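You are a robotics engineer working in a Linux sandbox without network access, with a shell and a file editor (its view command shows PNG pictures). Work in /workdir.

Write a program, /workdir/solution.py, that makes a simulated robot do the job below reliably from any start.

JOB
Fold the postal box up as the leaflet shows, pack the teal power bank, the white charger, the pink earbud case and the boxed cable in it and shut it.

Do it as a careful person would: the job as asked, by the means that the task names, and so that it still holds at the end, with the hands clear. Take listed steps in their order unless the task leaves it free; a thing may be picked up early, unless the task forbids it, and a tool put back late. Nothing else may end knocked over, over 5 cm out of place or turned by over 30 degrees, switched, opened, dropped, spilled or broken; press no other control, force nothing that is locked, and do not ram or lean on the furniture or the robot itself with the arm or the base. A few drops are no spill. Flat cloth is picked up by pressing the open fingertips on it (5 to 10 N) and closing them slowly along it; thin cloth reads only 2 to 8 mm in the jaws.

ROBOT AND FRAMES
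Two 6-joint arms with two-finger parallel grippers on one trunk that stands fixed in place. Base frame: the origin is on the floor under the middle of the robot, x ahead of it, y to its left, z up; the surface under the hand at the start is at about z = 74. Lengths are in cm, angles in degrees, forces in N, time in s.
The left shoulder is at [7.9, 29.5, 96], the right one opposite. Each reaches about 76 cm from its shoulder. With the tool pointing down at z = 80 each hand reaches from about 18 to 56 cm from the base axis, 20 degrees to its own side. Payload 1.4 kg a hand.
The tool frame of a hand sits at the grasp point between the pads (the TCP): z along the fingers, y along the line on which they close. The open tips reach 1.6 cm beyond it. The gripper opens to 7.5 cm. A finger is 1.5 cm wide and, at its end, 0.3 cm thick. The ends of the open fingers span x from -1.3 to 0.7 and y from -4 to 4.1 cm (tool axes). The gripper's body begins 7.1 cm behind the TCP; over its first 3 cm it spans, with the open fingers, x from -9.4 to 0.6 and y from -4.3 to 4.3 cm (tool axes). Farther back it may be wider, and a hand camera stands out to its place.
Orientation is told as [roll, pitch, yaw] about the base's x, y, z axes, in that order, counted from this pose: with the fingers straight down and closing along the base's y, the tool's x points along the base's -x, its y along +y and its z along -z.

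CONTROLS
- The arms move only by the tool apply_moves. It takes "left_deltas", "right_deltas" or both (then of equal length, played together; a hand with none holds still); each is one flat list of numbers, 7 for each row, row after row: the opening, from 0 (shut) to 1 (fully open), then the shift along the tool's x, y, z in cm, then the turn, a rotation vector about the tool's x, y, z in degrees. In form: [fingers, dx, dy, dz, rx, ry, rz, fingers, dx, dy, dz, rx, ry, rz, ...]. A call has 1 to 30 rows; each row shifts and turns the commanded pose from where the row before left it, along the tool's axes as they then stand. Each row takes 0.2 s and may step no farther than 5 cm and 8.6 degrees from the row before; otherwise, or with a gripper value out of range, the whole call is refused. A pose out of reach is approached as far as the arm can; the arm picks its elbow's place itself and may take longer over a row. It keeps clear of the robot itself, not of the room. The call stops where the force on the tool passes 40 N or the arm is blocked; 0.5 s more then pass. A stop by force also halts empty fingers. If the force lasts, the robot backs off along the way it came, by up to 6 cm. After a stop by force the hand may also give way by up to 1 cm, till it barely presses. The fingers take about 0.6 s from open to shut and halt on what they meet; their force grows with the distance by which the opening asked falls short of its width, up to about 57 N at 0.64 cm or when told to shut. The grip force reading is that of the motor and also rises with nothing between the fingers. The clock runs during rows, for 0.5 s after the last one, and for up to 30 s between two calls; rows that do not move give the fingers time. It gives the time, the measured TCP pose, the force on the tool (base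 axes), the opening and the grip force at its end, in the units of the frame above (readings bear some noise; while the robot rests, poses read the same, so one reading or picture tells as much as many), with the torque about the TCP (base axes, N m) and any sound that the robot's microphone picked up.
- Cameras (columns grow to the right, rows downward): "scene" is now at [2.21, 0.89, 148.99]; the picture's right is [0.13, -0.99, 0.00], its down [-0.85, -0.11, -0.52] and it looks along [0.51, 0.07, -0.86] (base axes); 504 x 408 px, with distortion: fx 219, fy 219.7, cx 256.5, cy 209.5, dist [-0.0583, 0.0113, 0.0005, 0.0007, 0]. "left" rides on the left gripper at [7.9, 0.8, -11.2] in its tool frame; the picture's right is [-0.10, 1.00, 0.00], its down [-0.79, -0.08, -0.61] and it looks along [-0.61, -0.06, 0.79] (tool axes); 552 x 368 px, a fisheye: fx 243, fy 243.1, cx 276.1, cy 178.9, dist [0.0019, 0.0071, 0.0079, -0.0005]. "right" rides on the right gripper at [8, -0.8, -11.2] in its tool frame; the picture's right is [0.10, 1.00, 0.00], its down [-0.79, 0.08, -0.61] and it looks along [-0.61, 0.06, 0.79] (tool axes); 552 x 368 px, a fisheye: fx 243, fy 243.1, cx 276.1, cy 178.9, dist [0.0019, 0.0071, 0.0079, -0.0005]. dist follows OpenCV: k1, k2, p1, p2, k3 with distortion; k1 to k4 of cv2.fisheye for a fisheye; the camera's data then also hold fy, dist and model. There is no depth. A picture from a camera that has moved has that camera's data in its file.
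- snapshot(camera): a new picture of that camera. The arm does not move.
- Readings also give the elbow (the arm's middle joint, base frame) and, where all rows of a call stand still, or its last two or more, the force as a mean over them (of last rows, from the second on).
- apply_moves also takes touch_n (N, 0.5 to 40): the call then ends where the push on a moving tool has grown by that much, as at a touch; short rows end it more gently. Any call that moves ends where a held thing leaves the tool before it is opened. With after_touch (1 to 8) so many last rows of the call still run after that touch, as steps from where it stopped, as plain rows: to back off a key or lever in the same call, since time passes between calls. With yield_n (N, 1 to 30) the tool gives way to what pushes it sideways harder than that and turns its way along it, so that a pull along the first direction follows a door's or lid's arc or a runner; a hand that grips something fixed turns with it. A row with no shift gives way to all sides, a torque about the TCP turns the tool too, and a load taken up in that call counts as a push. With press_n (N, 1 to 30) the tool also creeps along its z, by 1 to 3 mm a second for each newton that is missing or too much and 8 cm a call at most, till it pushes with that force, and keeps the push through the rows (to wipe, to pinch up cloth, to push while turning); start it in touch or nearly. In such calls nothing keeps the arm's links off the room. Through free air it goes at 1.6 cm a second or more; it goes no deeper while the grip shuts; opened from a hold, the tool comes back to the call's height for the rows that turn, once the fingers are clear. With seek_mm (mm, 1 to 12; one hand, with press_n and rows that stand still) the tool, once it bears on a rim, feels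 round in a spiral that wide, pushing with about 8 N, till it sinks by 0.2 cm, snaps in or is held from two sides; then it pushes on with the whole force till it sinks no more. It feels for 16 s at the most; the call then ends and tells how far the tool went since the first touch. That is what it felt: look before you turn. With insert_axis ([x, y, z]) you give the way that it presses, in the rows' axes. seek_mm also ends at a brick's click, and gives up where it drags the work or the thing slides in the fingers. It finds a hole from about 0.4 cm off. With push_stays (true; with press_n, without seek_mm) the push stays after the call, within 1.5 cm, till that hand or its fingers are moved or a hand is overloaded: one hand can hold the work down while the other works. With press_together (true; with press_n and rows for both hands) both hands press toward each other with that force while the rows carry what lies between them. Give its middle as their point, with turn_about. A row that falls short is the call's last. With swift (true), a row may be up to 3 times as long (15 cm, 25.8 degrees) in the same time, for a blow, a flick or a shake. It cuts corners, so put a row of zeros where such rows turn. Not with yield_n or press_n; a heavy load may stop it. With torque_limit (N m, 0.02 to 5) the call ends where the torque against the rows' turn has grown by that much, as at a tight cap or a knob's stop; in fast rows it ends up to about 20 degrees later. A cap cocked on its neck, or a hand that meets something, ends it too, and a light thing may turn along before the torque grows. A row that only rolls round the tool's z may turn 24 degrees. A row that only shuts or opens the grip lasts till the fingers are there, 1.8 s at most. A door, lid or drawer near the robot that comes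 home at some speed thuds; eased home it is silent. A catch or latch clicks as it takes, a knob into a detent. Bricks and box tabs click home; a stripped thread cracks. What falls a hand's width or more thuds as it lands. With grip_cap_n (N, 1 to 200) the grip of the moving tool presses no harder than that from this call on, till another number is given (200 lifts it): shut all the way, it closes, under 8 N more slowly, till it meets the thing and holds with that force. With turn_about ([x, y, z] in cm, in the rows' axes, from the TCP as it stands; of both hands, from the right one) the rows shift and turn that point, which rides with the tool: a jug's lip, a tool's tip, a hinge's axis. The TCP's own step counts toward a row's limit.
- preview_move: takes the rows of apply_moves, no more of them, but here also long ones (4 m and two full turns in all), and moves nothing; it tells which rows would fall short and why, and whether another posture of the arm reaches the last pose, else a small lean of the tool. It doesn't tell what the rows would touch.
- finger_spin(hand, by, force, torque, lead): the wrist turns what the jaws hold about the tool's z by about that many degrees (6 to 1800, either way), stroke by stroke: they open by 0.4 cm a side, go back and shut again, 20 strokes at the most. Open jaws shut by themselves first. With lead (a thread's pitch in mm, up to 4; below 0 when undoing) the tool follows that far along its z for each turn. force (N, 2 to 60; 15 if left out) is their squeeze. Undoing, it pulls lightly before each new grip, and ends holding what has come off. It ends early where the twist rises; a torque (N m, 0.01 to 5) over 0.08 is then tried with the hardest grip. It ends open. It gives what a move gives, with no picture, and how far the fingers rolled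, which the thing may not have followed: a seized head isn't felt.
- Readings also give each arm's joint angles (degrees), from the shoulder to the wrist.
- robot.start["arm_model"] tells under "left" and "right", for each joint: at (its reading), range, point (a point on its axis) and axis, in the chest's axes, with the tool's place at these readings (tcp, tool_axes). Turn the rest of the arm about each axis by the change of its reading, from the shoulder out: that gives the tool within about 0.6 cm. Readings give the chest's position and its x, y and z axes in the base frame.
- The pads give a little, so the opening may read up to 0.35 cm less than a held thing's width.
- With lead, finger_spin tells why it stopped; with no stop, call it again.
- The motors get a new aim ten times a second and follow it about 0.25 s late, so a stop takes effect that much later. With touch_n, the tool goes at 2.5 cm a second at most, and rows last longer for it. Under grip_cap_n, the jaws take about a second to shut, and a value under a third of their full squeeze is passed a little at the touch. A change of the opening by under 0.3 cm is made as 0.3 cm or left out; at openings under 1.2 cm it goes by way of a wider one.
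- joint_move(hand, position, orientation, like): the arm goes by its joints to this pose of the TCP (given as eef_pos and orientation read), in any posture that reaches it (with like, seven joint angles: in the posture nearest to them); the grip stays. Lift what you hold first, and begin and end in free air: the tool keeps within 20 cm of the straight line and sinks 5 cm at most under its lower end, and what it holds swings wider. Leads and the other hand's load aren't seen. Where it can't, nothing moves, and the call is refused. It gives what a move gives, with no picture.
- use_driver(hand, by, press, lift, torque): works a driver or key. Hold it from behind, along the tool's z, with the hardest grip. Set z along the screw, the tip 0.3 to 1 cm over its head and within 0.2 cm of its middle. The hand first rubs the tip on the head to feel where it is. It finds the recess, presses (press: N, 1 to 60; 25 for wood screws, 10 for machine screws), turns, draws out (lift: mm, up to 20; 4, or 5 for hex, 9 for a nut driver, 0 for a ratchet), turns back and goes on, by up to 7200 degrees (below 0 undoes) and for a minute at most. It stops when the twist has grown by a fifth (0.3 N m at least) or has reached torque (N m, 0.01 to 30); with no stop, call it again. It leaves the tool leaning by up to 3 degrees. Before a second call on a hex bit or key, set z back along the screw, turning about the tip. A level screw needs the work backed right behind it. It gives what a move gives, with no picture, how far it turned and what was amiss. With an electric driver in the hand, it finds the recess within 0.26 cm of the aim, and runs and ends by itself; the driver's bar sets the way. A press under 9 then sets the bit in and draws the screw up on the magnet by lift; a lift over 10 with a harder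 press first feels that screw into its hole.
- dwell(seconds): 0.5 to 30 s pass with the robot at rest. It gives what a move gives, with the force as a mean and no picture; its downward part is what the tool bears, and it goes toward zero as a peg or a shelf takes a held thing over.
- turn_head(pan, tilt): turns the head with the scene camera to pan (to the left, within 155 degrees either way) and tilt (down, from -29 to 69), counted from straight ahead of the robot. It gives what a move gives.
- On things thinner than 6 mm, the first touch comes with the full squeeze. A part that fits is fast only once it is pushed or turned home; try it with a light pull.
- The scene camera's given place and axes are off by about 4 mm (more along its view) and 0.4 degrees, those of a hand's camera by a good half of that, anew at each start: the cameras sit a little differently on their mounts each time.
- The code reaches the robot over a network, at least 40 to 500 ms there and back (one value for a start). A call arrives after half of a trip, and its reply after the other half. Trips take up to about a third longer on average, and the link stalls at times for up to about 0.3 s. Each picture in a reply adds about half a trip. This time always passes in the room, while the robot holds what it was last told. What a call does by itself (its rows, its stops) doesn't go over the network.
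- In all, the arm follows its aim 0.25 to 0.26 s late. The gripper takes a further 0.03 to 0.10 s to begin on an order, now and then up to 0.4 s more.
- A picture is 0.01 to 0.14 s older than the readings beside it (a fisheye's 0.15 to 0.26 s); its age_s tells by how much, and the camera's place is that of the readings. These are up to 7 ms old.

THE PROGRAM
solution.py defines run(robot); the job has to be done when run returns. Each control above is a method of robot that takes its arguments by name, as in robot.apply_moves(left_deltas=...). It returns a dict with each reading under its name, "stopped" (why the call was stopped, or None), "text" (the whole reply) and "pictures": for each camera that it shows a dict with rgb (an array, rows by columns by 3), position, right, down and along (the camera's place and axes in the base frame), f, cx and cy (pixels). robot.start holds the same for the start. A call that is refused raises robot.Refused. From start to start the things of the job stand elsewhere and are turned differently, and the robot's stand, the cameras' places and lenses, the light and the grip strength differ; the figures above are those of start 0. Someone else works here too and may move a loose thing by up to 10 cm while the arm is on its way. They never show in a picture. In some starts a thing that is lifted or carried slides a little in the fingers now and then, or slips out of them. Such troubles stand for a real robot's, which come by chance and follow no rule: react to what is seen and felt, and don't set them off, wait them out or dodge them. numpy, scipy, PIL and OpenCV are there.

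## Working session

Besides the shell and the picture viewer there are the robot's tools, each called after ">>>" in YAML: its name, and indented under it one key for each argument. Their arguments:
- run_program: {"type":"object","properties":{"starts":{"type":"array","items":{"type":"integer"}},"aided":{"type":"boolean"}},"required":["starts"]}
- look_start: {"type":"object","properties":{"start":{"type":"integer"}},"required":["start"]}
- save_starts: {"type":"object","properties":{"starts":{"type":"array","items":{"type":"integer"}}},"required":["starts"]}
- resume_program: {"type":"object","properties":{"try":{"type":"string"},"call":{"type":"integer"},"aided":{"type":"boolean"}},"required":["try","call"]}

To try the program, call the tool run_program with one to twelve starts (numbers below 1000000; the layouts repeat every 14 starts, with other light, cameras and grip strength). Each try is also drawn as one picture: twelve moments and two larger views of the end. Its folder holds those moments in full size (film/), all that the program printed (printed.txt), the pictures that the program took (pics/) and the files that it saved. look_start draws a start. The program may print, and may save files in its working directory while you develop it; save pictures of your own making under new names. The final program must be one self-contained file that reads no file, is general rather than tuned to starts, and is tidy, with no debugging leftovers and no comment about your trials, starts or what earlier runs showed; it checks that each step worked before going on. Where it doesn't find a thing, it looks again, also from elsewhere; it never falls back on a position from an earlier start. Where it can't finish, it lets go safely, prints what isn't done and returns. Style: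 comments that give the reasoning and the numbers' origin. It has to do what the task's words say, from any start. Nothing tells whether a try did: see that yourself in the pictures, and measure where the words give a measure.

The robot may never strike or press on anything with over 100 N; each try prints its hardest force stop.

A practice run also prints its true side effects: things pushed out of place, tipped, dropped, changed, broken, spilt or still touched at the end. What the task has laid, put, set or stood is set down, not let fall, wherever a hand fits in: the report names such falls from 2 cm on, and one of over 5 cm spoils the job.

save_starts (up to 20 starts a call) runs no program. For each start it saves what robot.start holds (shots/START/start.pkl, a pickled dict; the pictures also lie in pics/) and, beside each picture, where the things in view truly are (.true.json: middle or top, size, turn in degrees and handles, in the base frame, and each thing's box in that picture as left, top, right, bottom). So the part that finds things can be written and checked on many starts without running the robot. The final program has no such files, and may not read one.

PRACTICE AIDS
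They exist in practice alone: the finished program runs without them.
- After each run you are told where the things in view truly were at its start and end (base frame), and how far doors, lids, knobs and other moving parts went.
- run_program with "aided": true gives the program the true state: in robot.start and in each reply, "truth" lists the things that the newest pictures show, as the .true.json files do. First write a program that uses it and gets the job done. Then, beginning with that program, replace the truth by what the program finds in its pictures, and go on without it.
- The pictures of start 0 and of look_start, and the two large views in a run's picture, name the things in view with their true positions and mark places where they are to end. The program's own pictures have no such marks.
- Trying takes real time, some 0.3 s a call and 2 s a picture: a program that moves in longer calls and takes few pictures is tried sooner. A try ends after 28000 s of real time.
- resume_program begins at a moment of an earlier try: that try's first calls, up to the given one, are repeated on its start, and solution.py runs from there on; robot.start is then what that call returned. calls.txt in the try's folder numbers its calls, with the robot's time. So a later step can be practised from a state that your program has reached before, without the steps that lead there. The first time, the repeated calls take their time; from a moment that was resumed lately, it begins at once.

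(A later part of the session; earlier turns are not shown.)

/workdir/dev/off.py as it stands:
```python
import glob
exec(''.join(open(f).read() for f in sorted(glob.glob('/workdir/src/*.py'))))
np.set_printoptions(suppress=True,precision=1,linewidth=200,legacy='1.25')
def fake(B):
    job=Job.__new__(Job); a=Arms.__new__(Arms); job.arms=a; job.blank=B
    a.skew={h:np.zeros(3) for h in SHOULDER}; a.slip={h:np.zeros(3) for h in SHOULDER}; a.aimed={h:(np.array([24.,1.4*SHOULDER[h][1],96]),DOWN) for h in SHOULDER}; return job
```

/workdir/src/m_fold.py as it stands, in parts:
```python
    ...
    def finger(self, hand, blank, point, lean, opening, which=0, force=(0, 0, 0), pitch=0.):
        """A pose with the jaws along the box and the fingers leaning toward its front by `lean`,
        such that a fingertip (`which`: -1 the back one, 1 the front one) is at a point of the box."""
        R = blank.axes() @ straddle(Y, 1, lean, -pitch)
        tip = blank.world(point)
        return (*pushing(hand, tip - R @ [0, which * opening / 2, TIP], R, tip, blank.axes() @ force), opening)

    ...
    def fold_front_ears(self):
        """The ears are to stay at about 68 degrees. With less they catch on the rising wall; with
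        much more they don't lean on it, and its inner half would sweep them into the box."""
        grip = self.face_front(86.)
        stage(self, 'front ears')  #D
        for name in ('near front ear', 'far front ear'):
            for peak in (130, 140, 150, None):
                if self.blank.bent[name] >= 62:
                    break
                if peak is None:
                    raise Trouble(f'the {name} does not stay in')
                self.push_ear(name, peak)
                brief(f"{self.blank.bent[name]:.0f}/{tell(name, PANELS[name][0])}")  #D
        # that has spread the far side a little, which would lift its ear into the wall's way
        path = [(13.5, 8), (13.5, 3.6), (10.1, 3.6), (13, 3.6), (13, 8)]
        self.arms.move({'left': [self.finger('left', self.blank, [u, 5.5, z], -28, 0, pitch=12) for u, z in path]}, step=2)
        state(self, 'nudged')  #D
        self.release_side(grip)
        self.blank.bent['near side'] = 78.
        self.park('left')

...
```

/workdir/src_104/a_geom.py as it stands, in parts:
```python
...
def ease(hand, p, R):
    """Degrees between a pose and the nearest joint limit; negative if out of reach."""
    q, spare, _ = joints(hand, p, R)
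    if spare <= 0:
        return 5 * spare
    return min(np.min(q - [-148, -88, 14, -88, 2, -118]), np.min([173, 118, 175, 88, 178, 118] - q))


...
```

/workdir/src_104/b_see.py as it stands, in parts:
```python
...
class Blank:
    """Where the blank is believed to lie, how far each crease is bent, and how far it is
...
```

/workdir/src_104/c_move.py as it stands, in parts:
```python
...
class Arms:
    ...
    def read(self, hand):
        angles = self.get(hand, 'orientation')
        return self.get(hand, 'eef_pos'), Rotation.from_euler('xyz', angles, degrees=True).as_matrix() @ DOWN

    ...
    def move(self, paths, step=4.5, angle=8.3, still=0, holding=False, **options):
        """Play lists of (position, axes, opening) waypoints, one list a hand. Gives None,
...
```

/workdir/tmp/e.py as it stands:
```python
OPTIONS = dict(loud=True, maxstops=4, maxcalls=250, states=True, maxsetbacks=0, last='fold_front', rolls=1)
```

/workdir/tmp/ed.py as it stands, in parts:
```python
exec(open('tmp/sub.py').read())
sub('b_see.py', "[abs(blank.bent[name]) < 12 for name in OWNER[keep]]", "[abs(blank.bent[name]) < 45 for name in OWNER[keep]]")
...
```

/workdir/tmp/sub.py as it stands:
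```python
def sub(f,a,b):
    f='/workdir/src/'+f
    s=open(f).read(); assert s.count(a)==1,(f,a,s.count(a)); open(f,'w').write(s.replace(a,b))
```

```bash
cd /workdir && cat src/c_move.py src/d_crease.py
```

```text
# ---------------------------------------------------------------- the arms

class Trouble(Exception):
    """A step that could not be done."""


class Arms:
    """Moves the hands to true poses. The readings come from the motors and are some degrees
    off, so each hand carries a correction that its camera keeps up to date."""

    def __init__(self, robot):
        self.robot, self.reply = robot, dict(robot.start)
        self.aimed = {hand: self.read(hand) for hand in SHOULDER}
        self.opening = {hand: min(self.get(hand, 'gripper_width'), SPAN) for hand in SHOULDER}
        self.skew = {hand: np.zeros(3) for hand in SHOULDER}     # in the arm's upright plane
        self.slip = {hand: np.zeros(3) for hand in SHOULDER}
        self.mounts, self.lessons = ({hand: [] for hand in SHOULDER} for _ in range(2))
        self.tints = {camera: [] for camera in ('scene', *SHOULDER)}
        self.clicks, self.adrift = 0, set()

    def get(self, hand, reading):
        return np.array(self.reply[f'{hand}_{reading}'], float)

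    def read(self, hand):
        angles = self.get(hand, 'orientation')
        return self.get(hand, 'eef_pos'), Rotation.from_euler('xyz', angles, degrees=True).as_matrix() @ DOWN

    @staticmethod
    def plane(hand, p, R):
        w = wrist(hand, p, R)
        return turn(Z * np.degrees(np.arctan2(w[1], w[0])))

    def true(self, hand, pose=None):
        p, R = pose or self.read(hand)
        return p + self.slip[hand], turn(self.plane(hand, p, R) @ self.skew[hand]) @ R

    def goal(self, hand):
        """The true pose that the hand was last sent to."""
        return self.true(hand, self.aimed[hand])

    def asked(self, hand, p, R):
        """What the motors must read for the hand to be truly at a pose."""
        return p - self.slip[hand], turn(-self.plane(hand, p, R) @ self.skew[hand]) @ R

    def ease(self, hand, p, R, *_):
        return ease(hand, *self.asked(hand, p, R))

    def room(self, hand, p, R, *_):
        """Like `ease`, with each cm from the robot's other parts counting as 4 degrees."""
        other, pose = ('left' if hand == 'right' else 'right'), self.asked(hand, p, R)
        return min(ease(hand, *pose), 4 * gap(balls(hand, *pose), balls(other, *self.aimed[other])))

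    def tip(self, hand):
        p, R = self.true(hand)
        return p + TIP * R[:, 2]

    def limbs(self, hand):
        """Points along an arm, from its shoulder to its fingers."""
        points = joints(hand, *self.read(hand))[2][0]
        return [*np.linspace(points[1], points[2], 5), *np.linspace(points[2], points[3], 5), *balls(hand, *self.read(hand))]

    def view(self, camera):
        self.reply.update(self.robot.dwell(seconds=0.5))    # the picture is older than its pose
        picture = self.robot.snapshot(camera=camera)['pictures'][camera]
        limbs = [point for hand in SHOULDER if hand != camera for point in self.limbs(hand)]
        if camera == 'scene':
            return View(picture, self.tints[camera], limbs)
        tool, mounts = self.read(camera), self.mounts[camera]
        view = View(picture, self.tints[camera], limbs, tool, self.get(camera, 'gripper_width'),
                    self.plane(camera, *tool) @ self.skew[camera], self.slip[camera])
        mount = view.find_mount() if view.opening > SPAN - 0.2 else None
        if mount is not None:
            mounts.append(mount)
        if mounts:
            view.mount = np.median(mounts, axis=0)
        return view

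    def learn(self, hand, view):
        self.skew[hand], self.slip[hand] = self.plane(hand, *view.tool).T @ view.skew, view.slip.copy()
        self.lessons[hand].append((self.skew[hand], self.slip[hand]))

    def recall(self, hand):
        """Go back to the hand's usual correction, so that errors don't pile up from look to look."""
        if self.lessons[hand]:
            self.skew[hand], self.slip[hand] = np.median(self.lessons[hand], axis=0)

    def move(self, paths, step=4.5, angle=8.3, still=0, holding=False, **options):
        """Play lists of (position, axes, opening) waypoints, one list a hand. Gives None,
        or why the move ended early. Unless the hand is `holding` something, the robot's
        notice that a thing has left the jaws is no reason to end: flaps do that."""
        rows, legs_of_rows = {hand: [] for hand in paths}, []
        for k in range(max(map(len, paths.values()))):
            legs, count = {}, 1
            for hand, path in paths.items():
                p, R, opening = path[min(k, len(path) - 1)]
                # the gripper ignores or rounds up changes under 0.3 cm
                if opening is not None and (abs(opening - self.opening[hand]) > 0.305 or opening == 0):
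                    self.opening[hand] = float(np.clip(opening, 0, SPAN))
                p, R = self.asked(hand, p, R)
                legs[hand] = p - self.aimed[hand][0], turn_of(self.aimed[hand][1].T @ R)
                count = max(count, int(np.ceil(np.linalg.norm(legs[hand][0]) / step - 1e-6)),
                            int(np.ceil(np.linalg.norm(legs[hand][1]) / angle - 1e-6)))
            legs_of_rows += [k] * count
            for hand, (shift, spin) in legs.items():
                for _ in range(count):
                    p, R = self.aimed[hand]
                    rows[hand].append([self.opening[hand] / SPAN, *(R.T @ shift / count), *(spin / count)])
                    self.aimed[hand] = p + shift / count, R @ turn(spin / count)
        for hand in paths:
            rows[hand] += [[self.opening[hand] / SPAN, 0, 0, 0, 0, 0, 0]] * still
        for first in range(0, len(rows[hand]), 30):
            deltas = {hand + '_deltas': [float(x) for row in rows[hand][first:first + 30] for x in row] for hand in rows}
            self.reply.update(self.robot.apply_moves(**deltas, **options))
            self.clicks += sum(line.count('click') for line in self.reply['text'].split('\n') if 'heard' in line)
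            short = [line for line in self.reply['text'].split('\n') if 'out of reach' in line]
            why = self.reply['stopped'] or (short[0] if short else None)
            if why:
                # the robot now counts its rows from where the hands have got to
                for hand in paths:
                    self.aimed[hand] = self.read(hand)
                self.adrift.update(paths)
                if 'left the tool' in why and not holding:
                    row = re.search(r'row (\d+)', why)
                    k = legs_of_rows[min(first + int(row[1]) - 1, len(legs_of_rows) - 1) if row else -1]
                    return self.move({hand: path[min(k, len(path) - 1):] for hand, path in paths.items()},
                                     step, angle, still, True, **options)
                stopnote(why)  #D
                return why
        return None

    def settle(self, hand, p, R, opening, lag=0., **options):
        """Go to a pose in free air, asking for as much more as the soft joints fall short by.
        Gives that extra, which also suits poses near by."""
        for _ in range(3):
            stopped = self.move({hand: [(p + lag, R, opening)]}, step=1.5, **options)
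            miss = p - self.true(hand)[0]
            if stopped or np.linalg.norm(miss) < 0.2:
                break
            lag = lag + 0.8 * np.clip(miss, -1, 1)
        return lag

    def shift(self, hand, by, opening=None, **options):
        p, R = self.goal(hand)
        return self.move({hand: [(p + by, R, opening)]}, **options)

    def raised(self, hand, p, R, clear):
        """The pose lifted till both fingertips are `clear` cm over the table; where the arm
        can't do that, the hand tilts its wrist toward the shoulder."""
        tip = p + TIP * R[:, 2]
        for tilt in range(0, 61, 4):
            S = turn(-tilt * self.plane(hand, p, R)[:, 1]) @ R
            q = tip - TIP * S[:, 2] + max(0., TABLE + clear + SPAN / 2 * abs(S[2, 1]) - tip[2]) * Z
            if self.ease(hand, q, S) > 7:
                return q, S
        return q + TIP * (S[:, 2] - R[:, 2]), R

    def route(self, hand, p, R, opening, clear):
        """Waypoints to a pose that keep the fingertips `clear` cm over the table on the way."""
        ends = [self.raised(hand, *pose, clear) for pose in (self.goal(hand), (p, R))]
        rolls = [joints(hand, *pose)[0][5] for pose in ends]
        if abs(rolls[0] - rolls[1]) > 100:
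            # the shortest turn might run into the last joint's stop
            middle = (ends[0][0] + ends[1][0]) / 2
            spin = np.mean(rolls) * (-1 if hand == 'right' else 1)
            ends.insert(1, self.raised(hand, middle, self.plane(hand, middle, DOWN) @ turn(Z * spin) @ DOWN, clear))
        path = [(*ends[0], None)]
        for (p0, R0), (p1, R1) in zip(ends, ends[1:]):
            path += [(*self.raised(hand, (p0 + p1) / 2, R0 @ turn(turn_of(R0.T @ R1) / 2), clear), opening), (p1, R1, opening)]
        return path + [(p, R, opening)]

    def travel(self, hand, p, R, opening, clear=9., **options):
        # After a stop under load the robot's aim differs from the reading by up to 1 cm.
        # A joint move, in free air, names the aim outright.
        if hand in self.adrift and not self.move({hand: [(*self.raised(hand, *self.goal(hand), clear), None)]}):
            self.adrift.discard(hand)
            position, axes = self.aimed[hand] = self.read(hand)
            try:
                self.reply.update(self.robot.joint_move(
                    hand=hand, position=position.tolist(), like=self.get(hand, 'joint angles').tolist(),
                    orientation=Rotation.from_matrix(axes @ DOWN).as_euler('xyz', degrees=True).tolist()))
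            except self.robot.Refused:
                pass
        return self.move({hand: self.route(hand, p, R, opening, clear)}, **options)


# ---------------------------------------------------------------- creasing
# Card springs back by about half, so a flap that has to stand upright is first folded nearly
# flat. One hand does that: its inner finger holds the card down behind the crease, its outer
# finger takes the flap's edge, and the hand rolls inward while the jaws close.

NOTCH = 0.31            # the smallest change of the opening that the gripper makes


def springs_back_to(peak):
    """Where a crease comes to rest after a bend to `peak` degrees (measured on this card)."""
    return max(0., 0.64 * (peak - 17))


def straddle(out, side, roll, lean=0.):
    """Tool axes with the jaws across a crease whose flap points along `out`: rolled inward
    about the crease by `roll`, leaning along it by `lean`; `side` picks the outer finger."""
    y = side * out
    return turn(np.cross(out, Z) * roll) @ turn(out * lean) @ np.c_[np.cross(Z, y), y, -Z]


def corner(radius, angle, inset, roll):
    """A point of the flap's outer face from the inner fingertip: along the jaws, and up the fingers."""
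    x = radius * cos(angle) + CARD / 2 * sin(angle) + inset
    z = radius * sin(angle) - CARD / 2 * (1 + cos(angle))
    return x * cos(roll) + z * sin(roll), z * cos(roll) - x * sin(roll)


class Foothold:
    """A hand whose inner fingertip is pressed on one spot of the card and stays there, while
    the hand rolls, spins and closes about it."""

    def __init__(self, arms, hand, blank, spot, out, side, opening, roll=0., lean=0.):
        self.arms, self.hand, self.blank, self.side = arms, hand, blank, side
        self.spot, self.out, self.opening, self.roll, self.lean = np.array([*spot[:2], CARD]), out, opening, roll, lean
        self.depth, self.push, self.borne = 0., 0., 1.      # borne: the inner finger's share of the push

    def pose(self, lift=0., push=0.):
        R = self.blank.axes() @ straddle(self.out, self.side, self.roll, self.lean)
        # a rolled finger stands on its back edge, 0.3 cm behind the pad
        heel = self.blank.world(self.spot - 0.28 * self.out + lift * Z)
        p = heel - R @ [0, -self.side * (self.opening / 2 + 0.28), TIP] + 0.75 * abs(sin(self.lean)) * Z
        load = heel + R[:, 1] * self.side * self.opening * (1 - self.borne)
        return (*pushing(self.hand, p, R, load, -Z * push), self.opening)

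    def felt(self):
        return self.arms.get(self.hand, 'ft_force')[2]

    def bear(self, push):
        """Go to the present pose, pushing down with `push`. Gives the squeeze."""
        # the arm yields upward by 1 cm for about 45 N
        self.depth += np.clip((self.push - self.felt()) / 45, -0.3, 0.3) if self.push else 0.
        self.push = push
        stopped = self.arms.move({self.hand: [self.pose(-self.depth, push)]})
        note(self)  #D
        if stopped:
            raise Trouble('the hand was stopped')
        return self.squeeze()

    def squeeze(self):
        """The outer pad's force. The jaws give 1 cm for 62 N, and on a rolled hand half of
        what the inner finger bears along them helps to close them."""
        give = self.arms.get(self.hand, 'gripper_width') - self.arms.opening[self.hand]
        grip = self.arms.get(self.hand, 'grip_force')
        return (grip if grip > 1 else min(62 * give, 0.)) + self.felt() * sin(max(self.roll, 0)) / 2

    def land(self, push, over):
        self.arms.travel(self.hand, *self.arms.raised(self.hand, *self.pose()[:2], over), self.opening, over)
        self.arms.move({self.hand: [self.pose(1.)]}, step=1.5)
        self.arms.move({self.hand: [self.pose(), self.pose(0, 0.7 * push)]}, step=0.3)
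        self.push = push
        for _ in range(7):
            if abs(self.felt() - push) < 3:
                break
            self.bear(push)
        NOTE[1:] = [f'z{self.depth:.1f}']  #D

    def level(self):
        """Roll till both fingertips bear, as the torque about the TCP tells."""
        stride, last = 1.2, 0
        for _ in range(7):
            push, twist = (self.blank.axes().T @ self.arms.get(self.hand, k) for k in ('ft_force', 'ft_torque'))
            share = 0.5 - (100 * twist @ np.cross(self.out, Z) - TIP * push @ self.out) / (max(push[2], 5) * self.opening)
            if 0.25 < share < 0.8:
                break
            way = 1 if share < 0.5 else -1
            stride /= 2 if way == -last or 0.1 < share < 0.9 else 1
            self.roll, last = self.roll + way * stride, way
            self.depth += np.radians(way * stride) * self.opening / 2
            self.bear(self.push)
            NOTE[-1] = f'({self.roll:.1f})'  #D

    def most_roll(self):
        """How far the wrist can roll here, with some degrees to spare."""
        now, best = self.roll, 20
        for self.roll in range(22, 58, 2):
            if min(self.arms.ease(self.hand, *self.pose(0.3, push)) for push in (0, 24)) < 7:
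                break
            best = self.roll
        self.roll = now
        return best

    def rise(self, over):
        self.arms.move({self.hand: [self.pose(0.3), (*self.arms.raised(self.hand, *self.pose()[:2], over), None)]}, step=2.5)

    def leave(self, path, over):
        """Let go by way of `path`, open the jaws, and roll back while rising."""
        self.roll = min(self.roll, self.most_roll() - 6)
        # the jaws answer sooner than the arm: opened under load they would dig into the table
        path = path + [self.pose(0.2 - self.depth)]
        self.opening = SPAN
        path += [self.pose(0.3 + sin(max(self.roll, 0)) / 2)]
        self.roll = min(self.roll, 5.)
        self.arms.move({self.hand: path + [(*self.arms.raised(self.hand, *self.pose()[:2], over), SPAN)]}, step=2.5)


def lift_flap(foot, length, angle, inset):
    """Raise a flap by its edge, to about upright at best. Gives its angle and the inset.

    Up to about 40 degrees from the pad the edge sticks to it, so it is carried by rolling;
    beyond that it slides up the pad as the jaws close, with next to no grip force."""
    most, reach = foot.most_roll(), corner(length, angle, 0, 0)[0]
    # A closing step that makes the inner finger skid shakes the edge down a little. While the
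    # edge is at the very tip, the stroke must get by on one hard squeeze.
    low = length * sin(angle) < 0.7
    foot.bear(7)
    foot.opening = min(foot.opening - NOTCH, reach + inset - 0.05)
    foot.bear(7)
    squeeze = foot.bear(17 if low else 24)
    for _ in range(4 if angle < 36 else 0):
        if squeeze > (9 if low else 3.5):
            break
        foot.opening -= NOTCH
        squeeze = foot.bear(foot.push)
    if angle < 36:
        inset = foot.arms.get(foot.hand, 'gripper_width') - reach
    on_pad, foot.borne, angles = corner(length, angle, inset, foot.roll)[1], 1., np.arange(0., 100.)
    slack = 0.
    while angle < (84 if foot.roll < 20 else 78) and foot.opening > 3:
        # far rolled, friction in the jaws hides the squeeze: go by how the span has shrunk
        closing = squeeze < (7 if low else 4.5) if foot.roll < 20 or low else slack > 0.12
        if closing and low or foot.roll >= most:
            break
        if closing:
            foot.opening -= NOTCH
            foot.roll = min(most, foot.roll + (2.5 if angle - foot.roll < 45 and foot.roll > 1 else 0))
        else:
            foot.roll = min(most, foot.roll + (6 if squeeze > 10 else 3.5))
        squeeze, width = foot.bear(24), foot.arms.get(foot.hand, 'gripper_width')
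        if closing and squeeze < 4.5 and angle - foot.roll > 33:
            angle = max(angle, angles[corner(length, angles, inset, foot.roll)[0] > width].max(initial=0))
            on_pad = corner(length, angle, inset, foot.roll)[1]
        else:
            height = on_pad * cos(foot.roll) + width * sin(foot.roll) + 0.2
            angle = max(angle, np.degrees(np.arcsin(min(height / length, 0.997))))
            if closing or foot.roll < 20:
                inset = min(inset, (width - corner(length, angle, 0, foot.roll)[0]) / cos(foot.roll))
        slack = width - corner(length, angle, inset, foot.roll)[0]
        NOTE[-1] += f'~{angle:.0f};'  #D
    return angle, inset


def fold_over(foot, length, angle, inset, peak):
    """Push a raised flap over: first the outer pad bears on its edge, then the fingertip on its
    face, at about 0.6 of its length. Gives the angle reached and the way back."""
    most, back = min(foot.most_roll(), 42), []
    for aim in np.arange(angle + 1, peak + 1):
        x, z = corner(0.62 * length, max(aim, 115), inset, 0)
        roll = min(most, np.degrees(np.arctan2(z, x)), max(foot.roll, aim - 68), foot.roll + 8)
        if aim - roll < 90:
            width = corner(length, aim, inset, roll)[0]
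        elif aim > 160:
            width = np.hypot(x, z)
        else:
            width = (inset * sin(aim) + CARD / 2 * (1 + cos(aim))) / sin(aim - roll)
        if aim - roll > 90 and corner(length, aim, inset, roll)[0] < 0.6:
            break       # the edge would meet the inner finger
        if width < foot.opening - NOTCH or abs(roll - foot.roll) > 6 and aim > 120 or aim + 1 > peak:
            foot.roll, foot.opening = roll, width if width < foot.opening - NOTCH else foot.opening
            foot.borne = np.interp(aim, [110, 175], [1, 0.5])
            if foot.bear(22) > 22:
                break
            angle = aim
            back.insert(0, (aim, foot.pose(-foot.depth, 10), foot.roll))
            NOTE[-1] += f'~{angle:.0f};'  #D
    back = [step for step in back if step[0] > 110][1::2]
    if back:
        foot.roll, foot.opening = back[-1][2], back[-1][1][2]
    return angle, [step[1] for step in back]


# The side walls: the point of the crease where the hand works, and which finger is the outer
# one. Their creases go no further than about 138 degrees.
SIDES = {'near side': ((-9.15, -4), 1), 'far side': ((9.15, -4), -1)}
WALL, SIDE_PEAK = 4.85, 142

# Flaps that are pinched by their faces: where the fingertips go, the way the fingers point at
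# no lean, and the flap's length. Then the grips to choose from: whether the fingers' widening
# side faces away from the crease (1) or toward it (-1), and their lean toward the crease.
PINCHES = {'tuck': ((0, -31.7), (1, 0), 4.1, [(wide, lean) for wide in (1, -1) for lean in range(50, 131, 20)])}
for _end, _s in (('near', -1), ('far', 1)):
    for _which, _v in (('front', 1), ('back', -1)):
        PINCHES[f'{_end} {_which} ear'] = ((_s * 12.05, _v * 12.6), (-_s, 0), 5.9,
                                           [(1, -20), (1, -10), (1, 0), (1, 10), (-1, 0), (-1, 10), (-1, 20)])
    PINCHES[_end + ' wing'] = ((_s * 11.5, -26.2), (0, 1), 3.96, [(1, 10), (1, 18), (1, 26), (1, 34)])

# the angles that the locked front wall gives to itself and its neighbours
LOCKED = {'front wall': 90., 'wall top': 80., 'inner wall': 100., 'near side': 90., 'far side': 90., 'near front ear': 90., 'far front ear': 90.}
# those to which it springs back if it isn't locked: rolled, half rolled, or pressed flat
UNLOCKED = [{'front wall': front, 'wall top': top, 'inner wall': inner, 'near side': 81., 'far side': 79.}
            for front, top, inner in ((44., 48., 60.), (44., 30., 10.), (10., 65., 100.))]
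# and those to which the lid springs back if its tuck flap doesn't hold it
SPRUNG = {'back wall': 52., 'lid': 50., 'tuck': 58.}

# Where along the front wall the left hand takes the box, and its pitch. The second way leaves
# room for the right hand at the far back ear.
MIDDLE, ASIDE = (0, 18), (-4, 30)

HOVER = 5.3             # fingertips this high over their grip pass over the things and the walls
SQUEEZE = 28            # N; holds the power bank tenfold and doesn't crush the cable's carton
```

```bash
cd /workdir && cat > tmp/t7.py <<'E'
exec(open('/workdir/dev/off.py').read())
DEV.update(dry=True,loud=False)
for x,y,yaw in [(40,-14,1),(41.5,-15.5,1),(40,-18.5,1),(41.5,-19,1)]:
    B=Blank(x,y,yaw); job=fake(B)
    print(x,y)
    for v,lean,pitch in ((5.5,-28,12),(5.5,-28,25),(6.5,-35,25),(6.5,-45,25),(6.5,-45,15),(6.5,-50,5)):
        print('  ',v,lean,pitch,[round(job.arms.ease('left',*job.finger('left',B,[u,v,z],lean,0,pitch=pitch))) for u,z in ((13,7),(13,3.6),(10.1,3.6))])
E
python tmp/t7.py
```

```text
40 -14
   5.5 -28 12 [16, 22, 42]
   5.5 -28 25 [51, 53, 64]
   6.5 -35 25 [62, 62, 67]
   6.5 -45 25 [67, 62, 66]
   6.5 -45 15 [56, 56, 61]
   6.5 -50 5 [39, 40, 48]
41.5 -15.5
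   5.5 -28 12 [-8, -5, 26]
   5.5 -28 25 [40, 42, 55]
   6.5 -35 25 [52, 54, 63]
   6.5 -45 25 [62, 58, 63]
   6.5 -45 15 [45, 46, 58]
   6.5 -50 5 [23, 24, 44]
40 -18.5
   5.5 -28 12 [-9, -7, 21]
   5.5 -28 25 [36, 38, 51]
   6.5 -35 25 [50, 52, 61]
   6.5 -45 25 [61, 58, 62]
   6.5 -45 15 [45, 46, 57]
   6.5 -50 5 [25, 26, 45]
41.5 -19
   5.5 -28 12 [-17, -15, -3]
   5.5 -28 25 [23, 27, 43]
   6.5 -35 25 [42, 44, 56]
   6.5 -45 25 [54, 54, 59]
   6.5 -45 15 [35, 36, 51]
   6.5 -50 5 [-2, -1, 35]
```

```bash
cd /workdir && python - <<'E'
exec(open('tmp/sub.py').read())
sub('m_fold.py', """path = [(13.5, 8), (13.5, 3.6), (10.1, 3.6), (13, 3.6), (13, 8)]
        self.arms.move({'left': [self.finger('left', self.blank, [u, 5.5, z], -28, 0, pitch=12) for u, z in path]}, step=2)""",
"""path = [(13.3, 7.5), (13.3, 3.6), (10.1, 3.6), (13, 3.6), (13, 7.5)]
        self.arms.move({'left': [self.finger('left', self.blank, [u, 6, z], -35, 0, pitch=25) for u, z in path]}, step=2)""")
E
echo "OPTIONS = dict(loud=False, steps=False, maxstops=12, maxcalls=1400, lids=True, states=True, maxsetbacks=2)" > tmp/e.py; ./mk.sh tmp/e.py; cp -r src src_110
```

```text
(no output)
```

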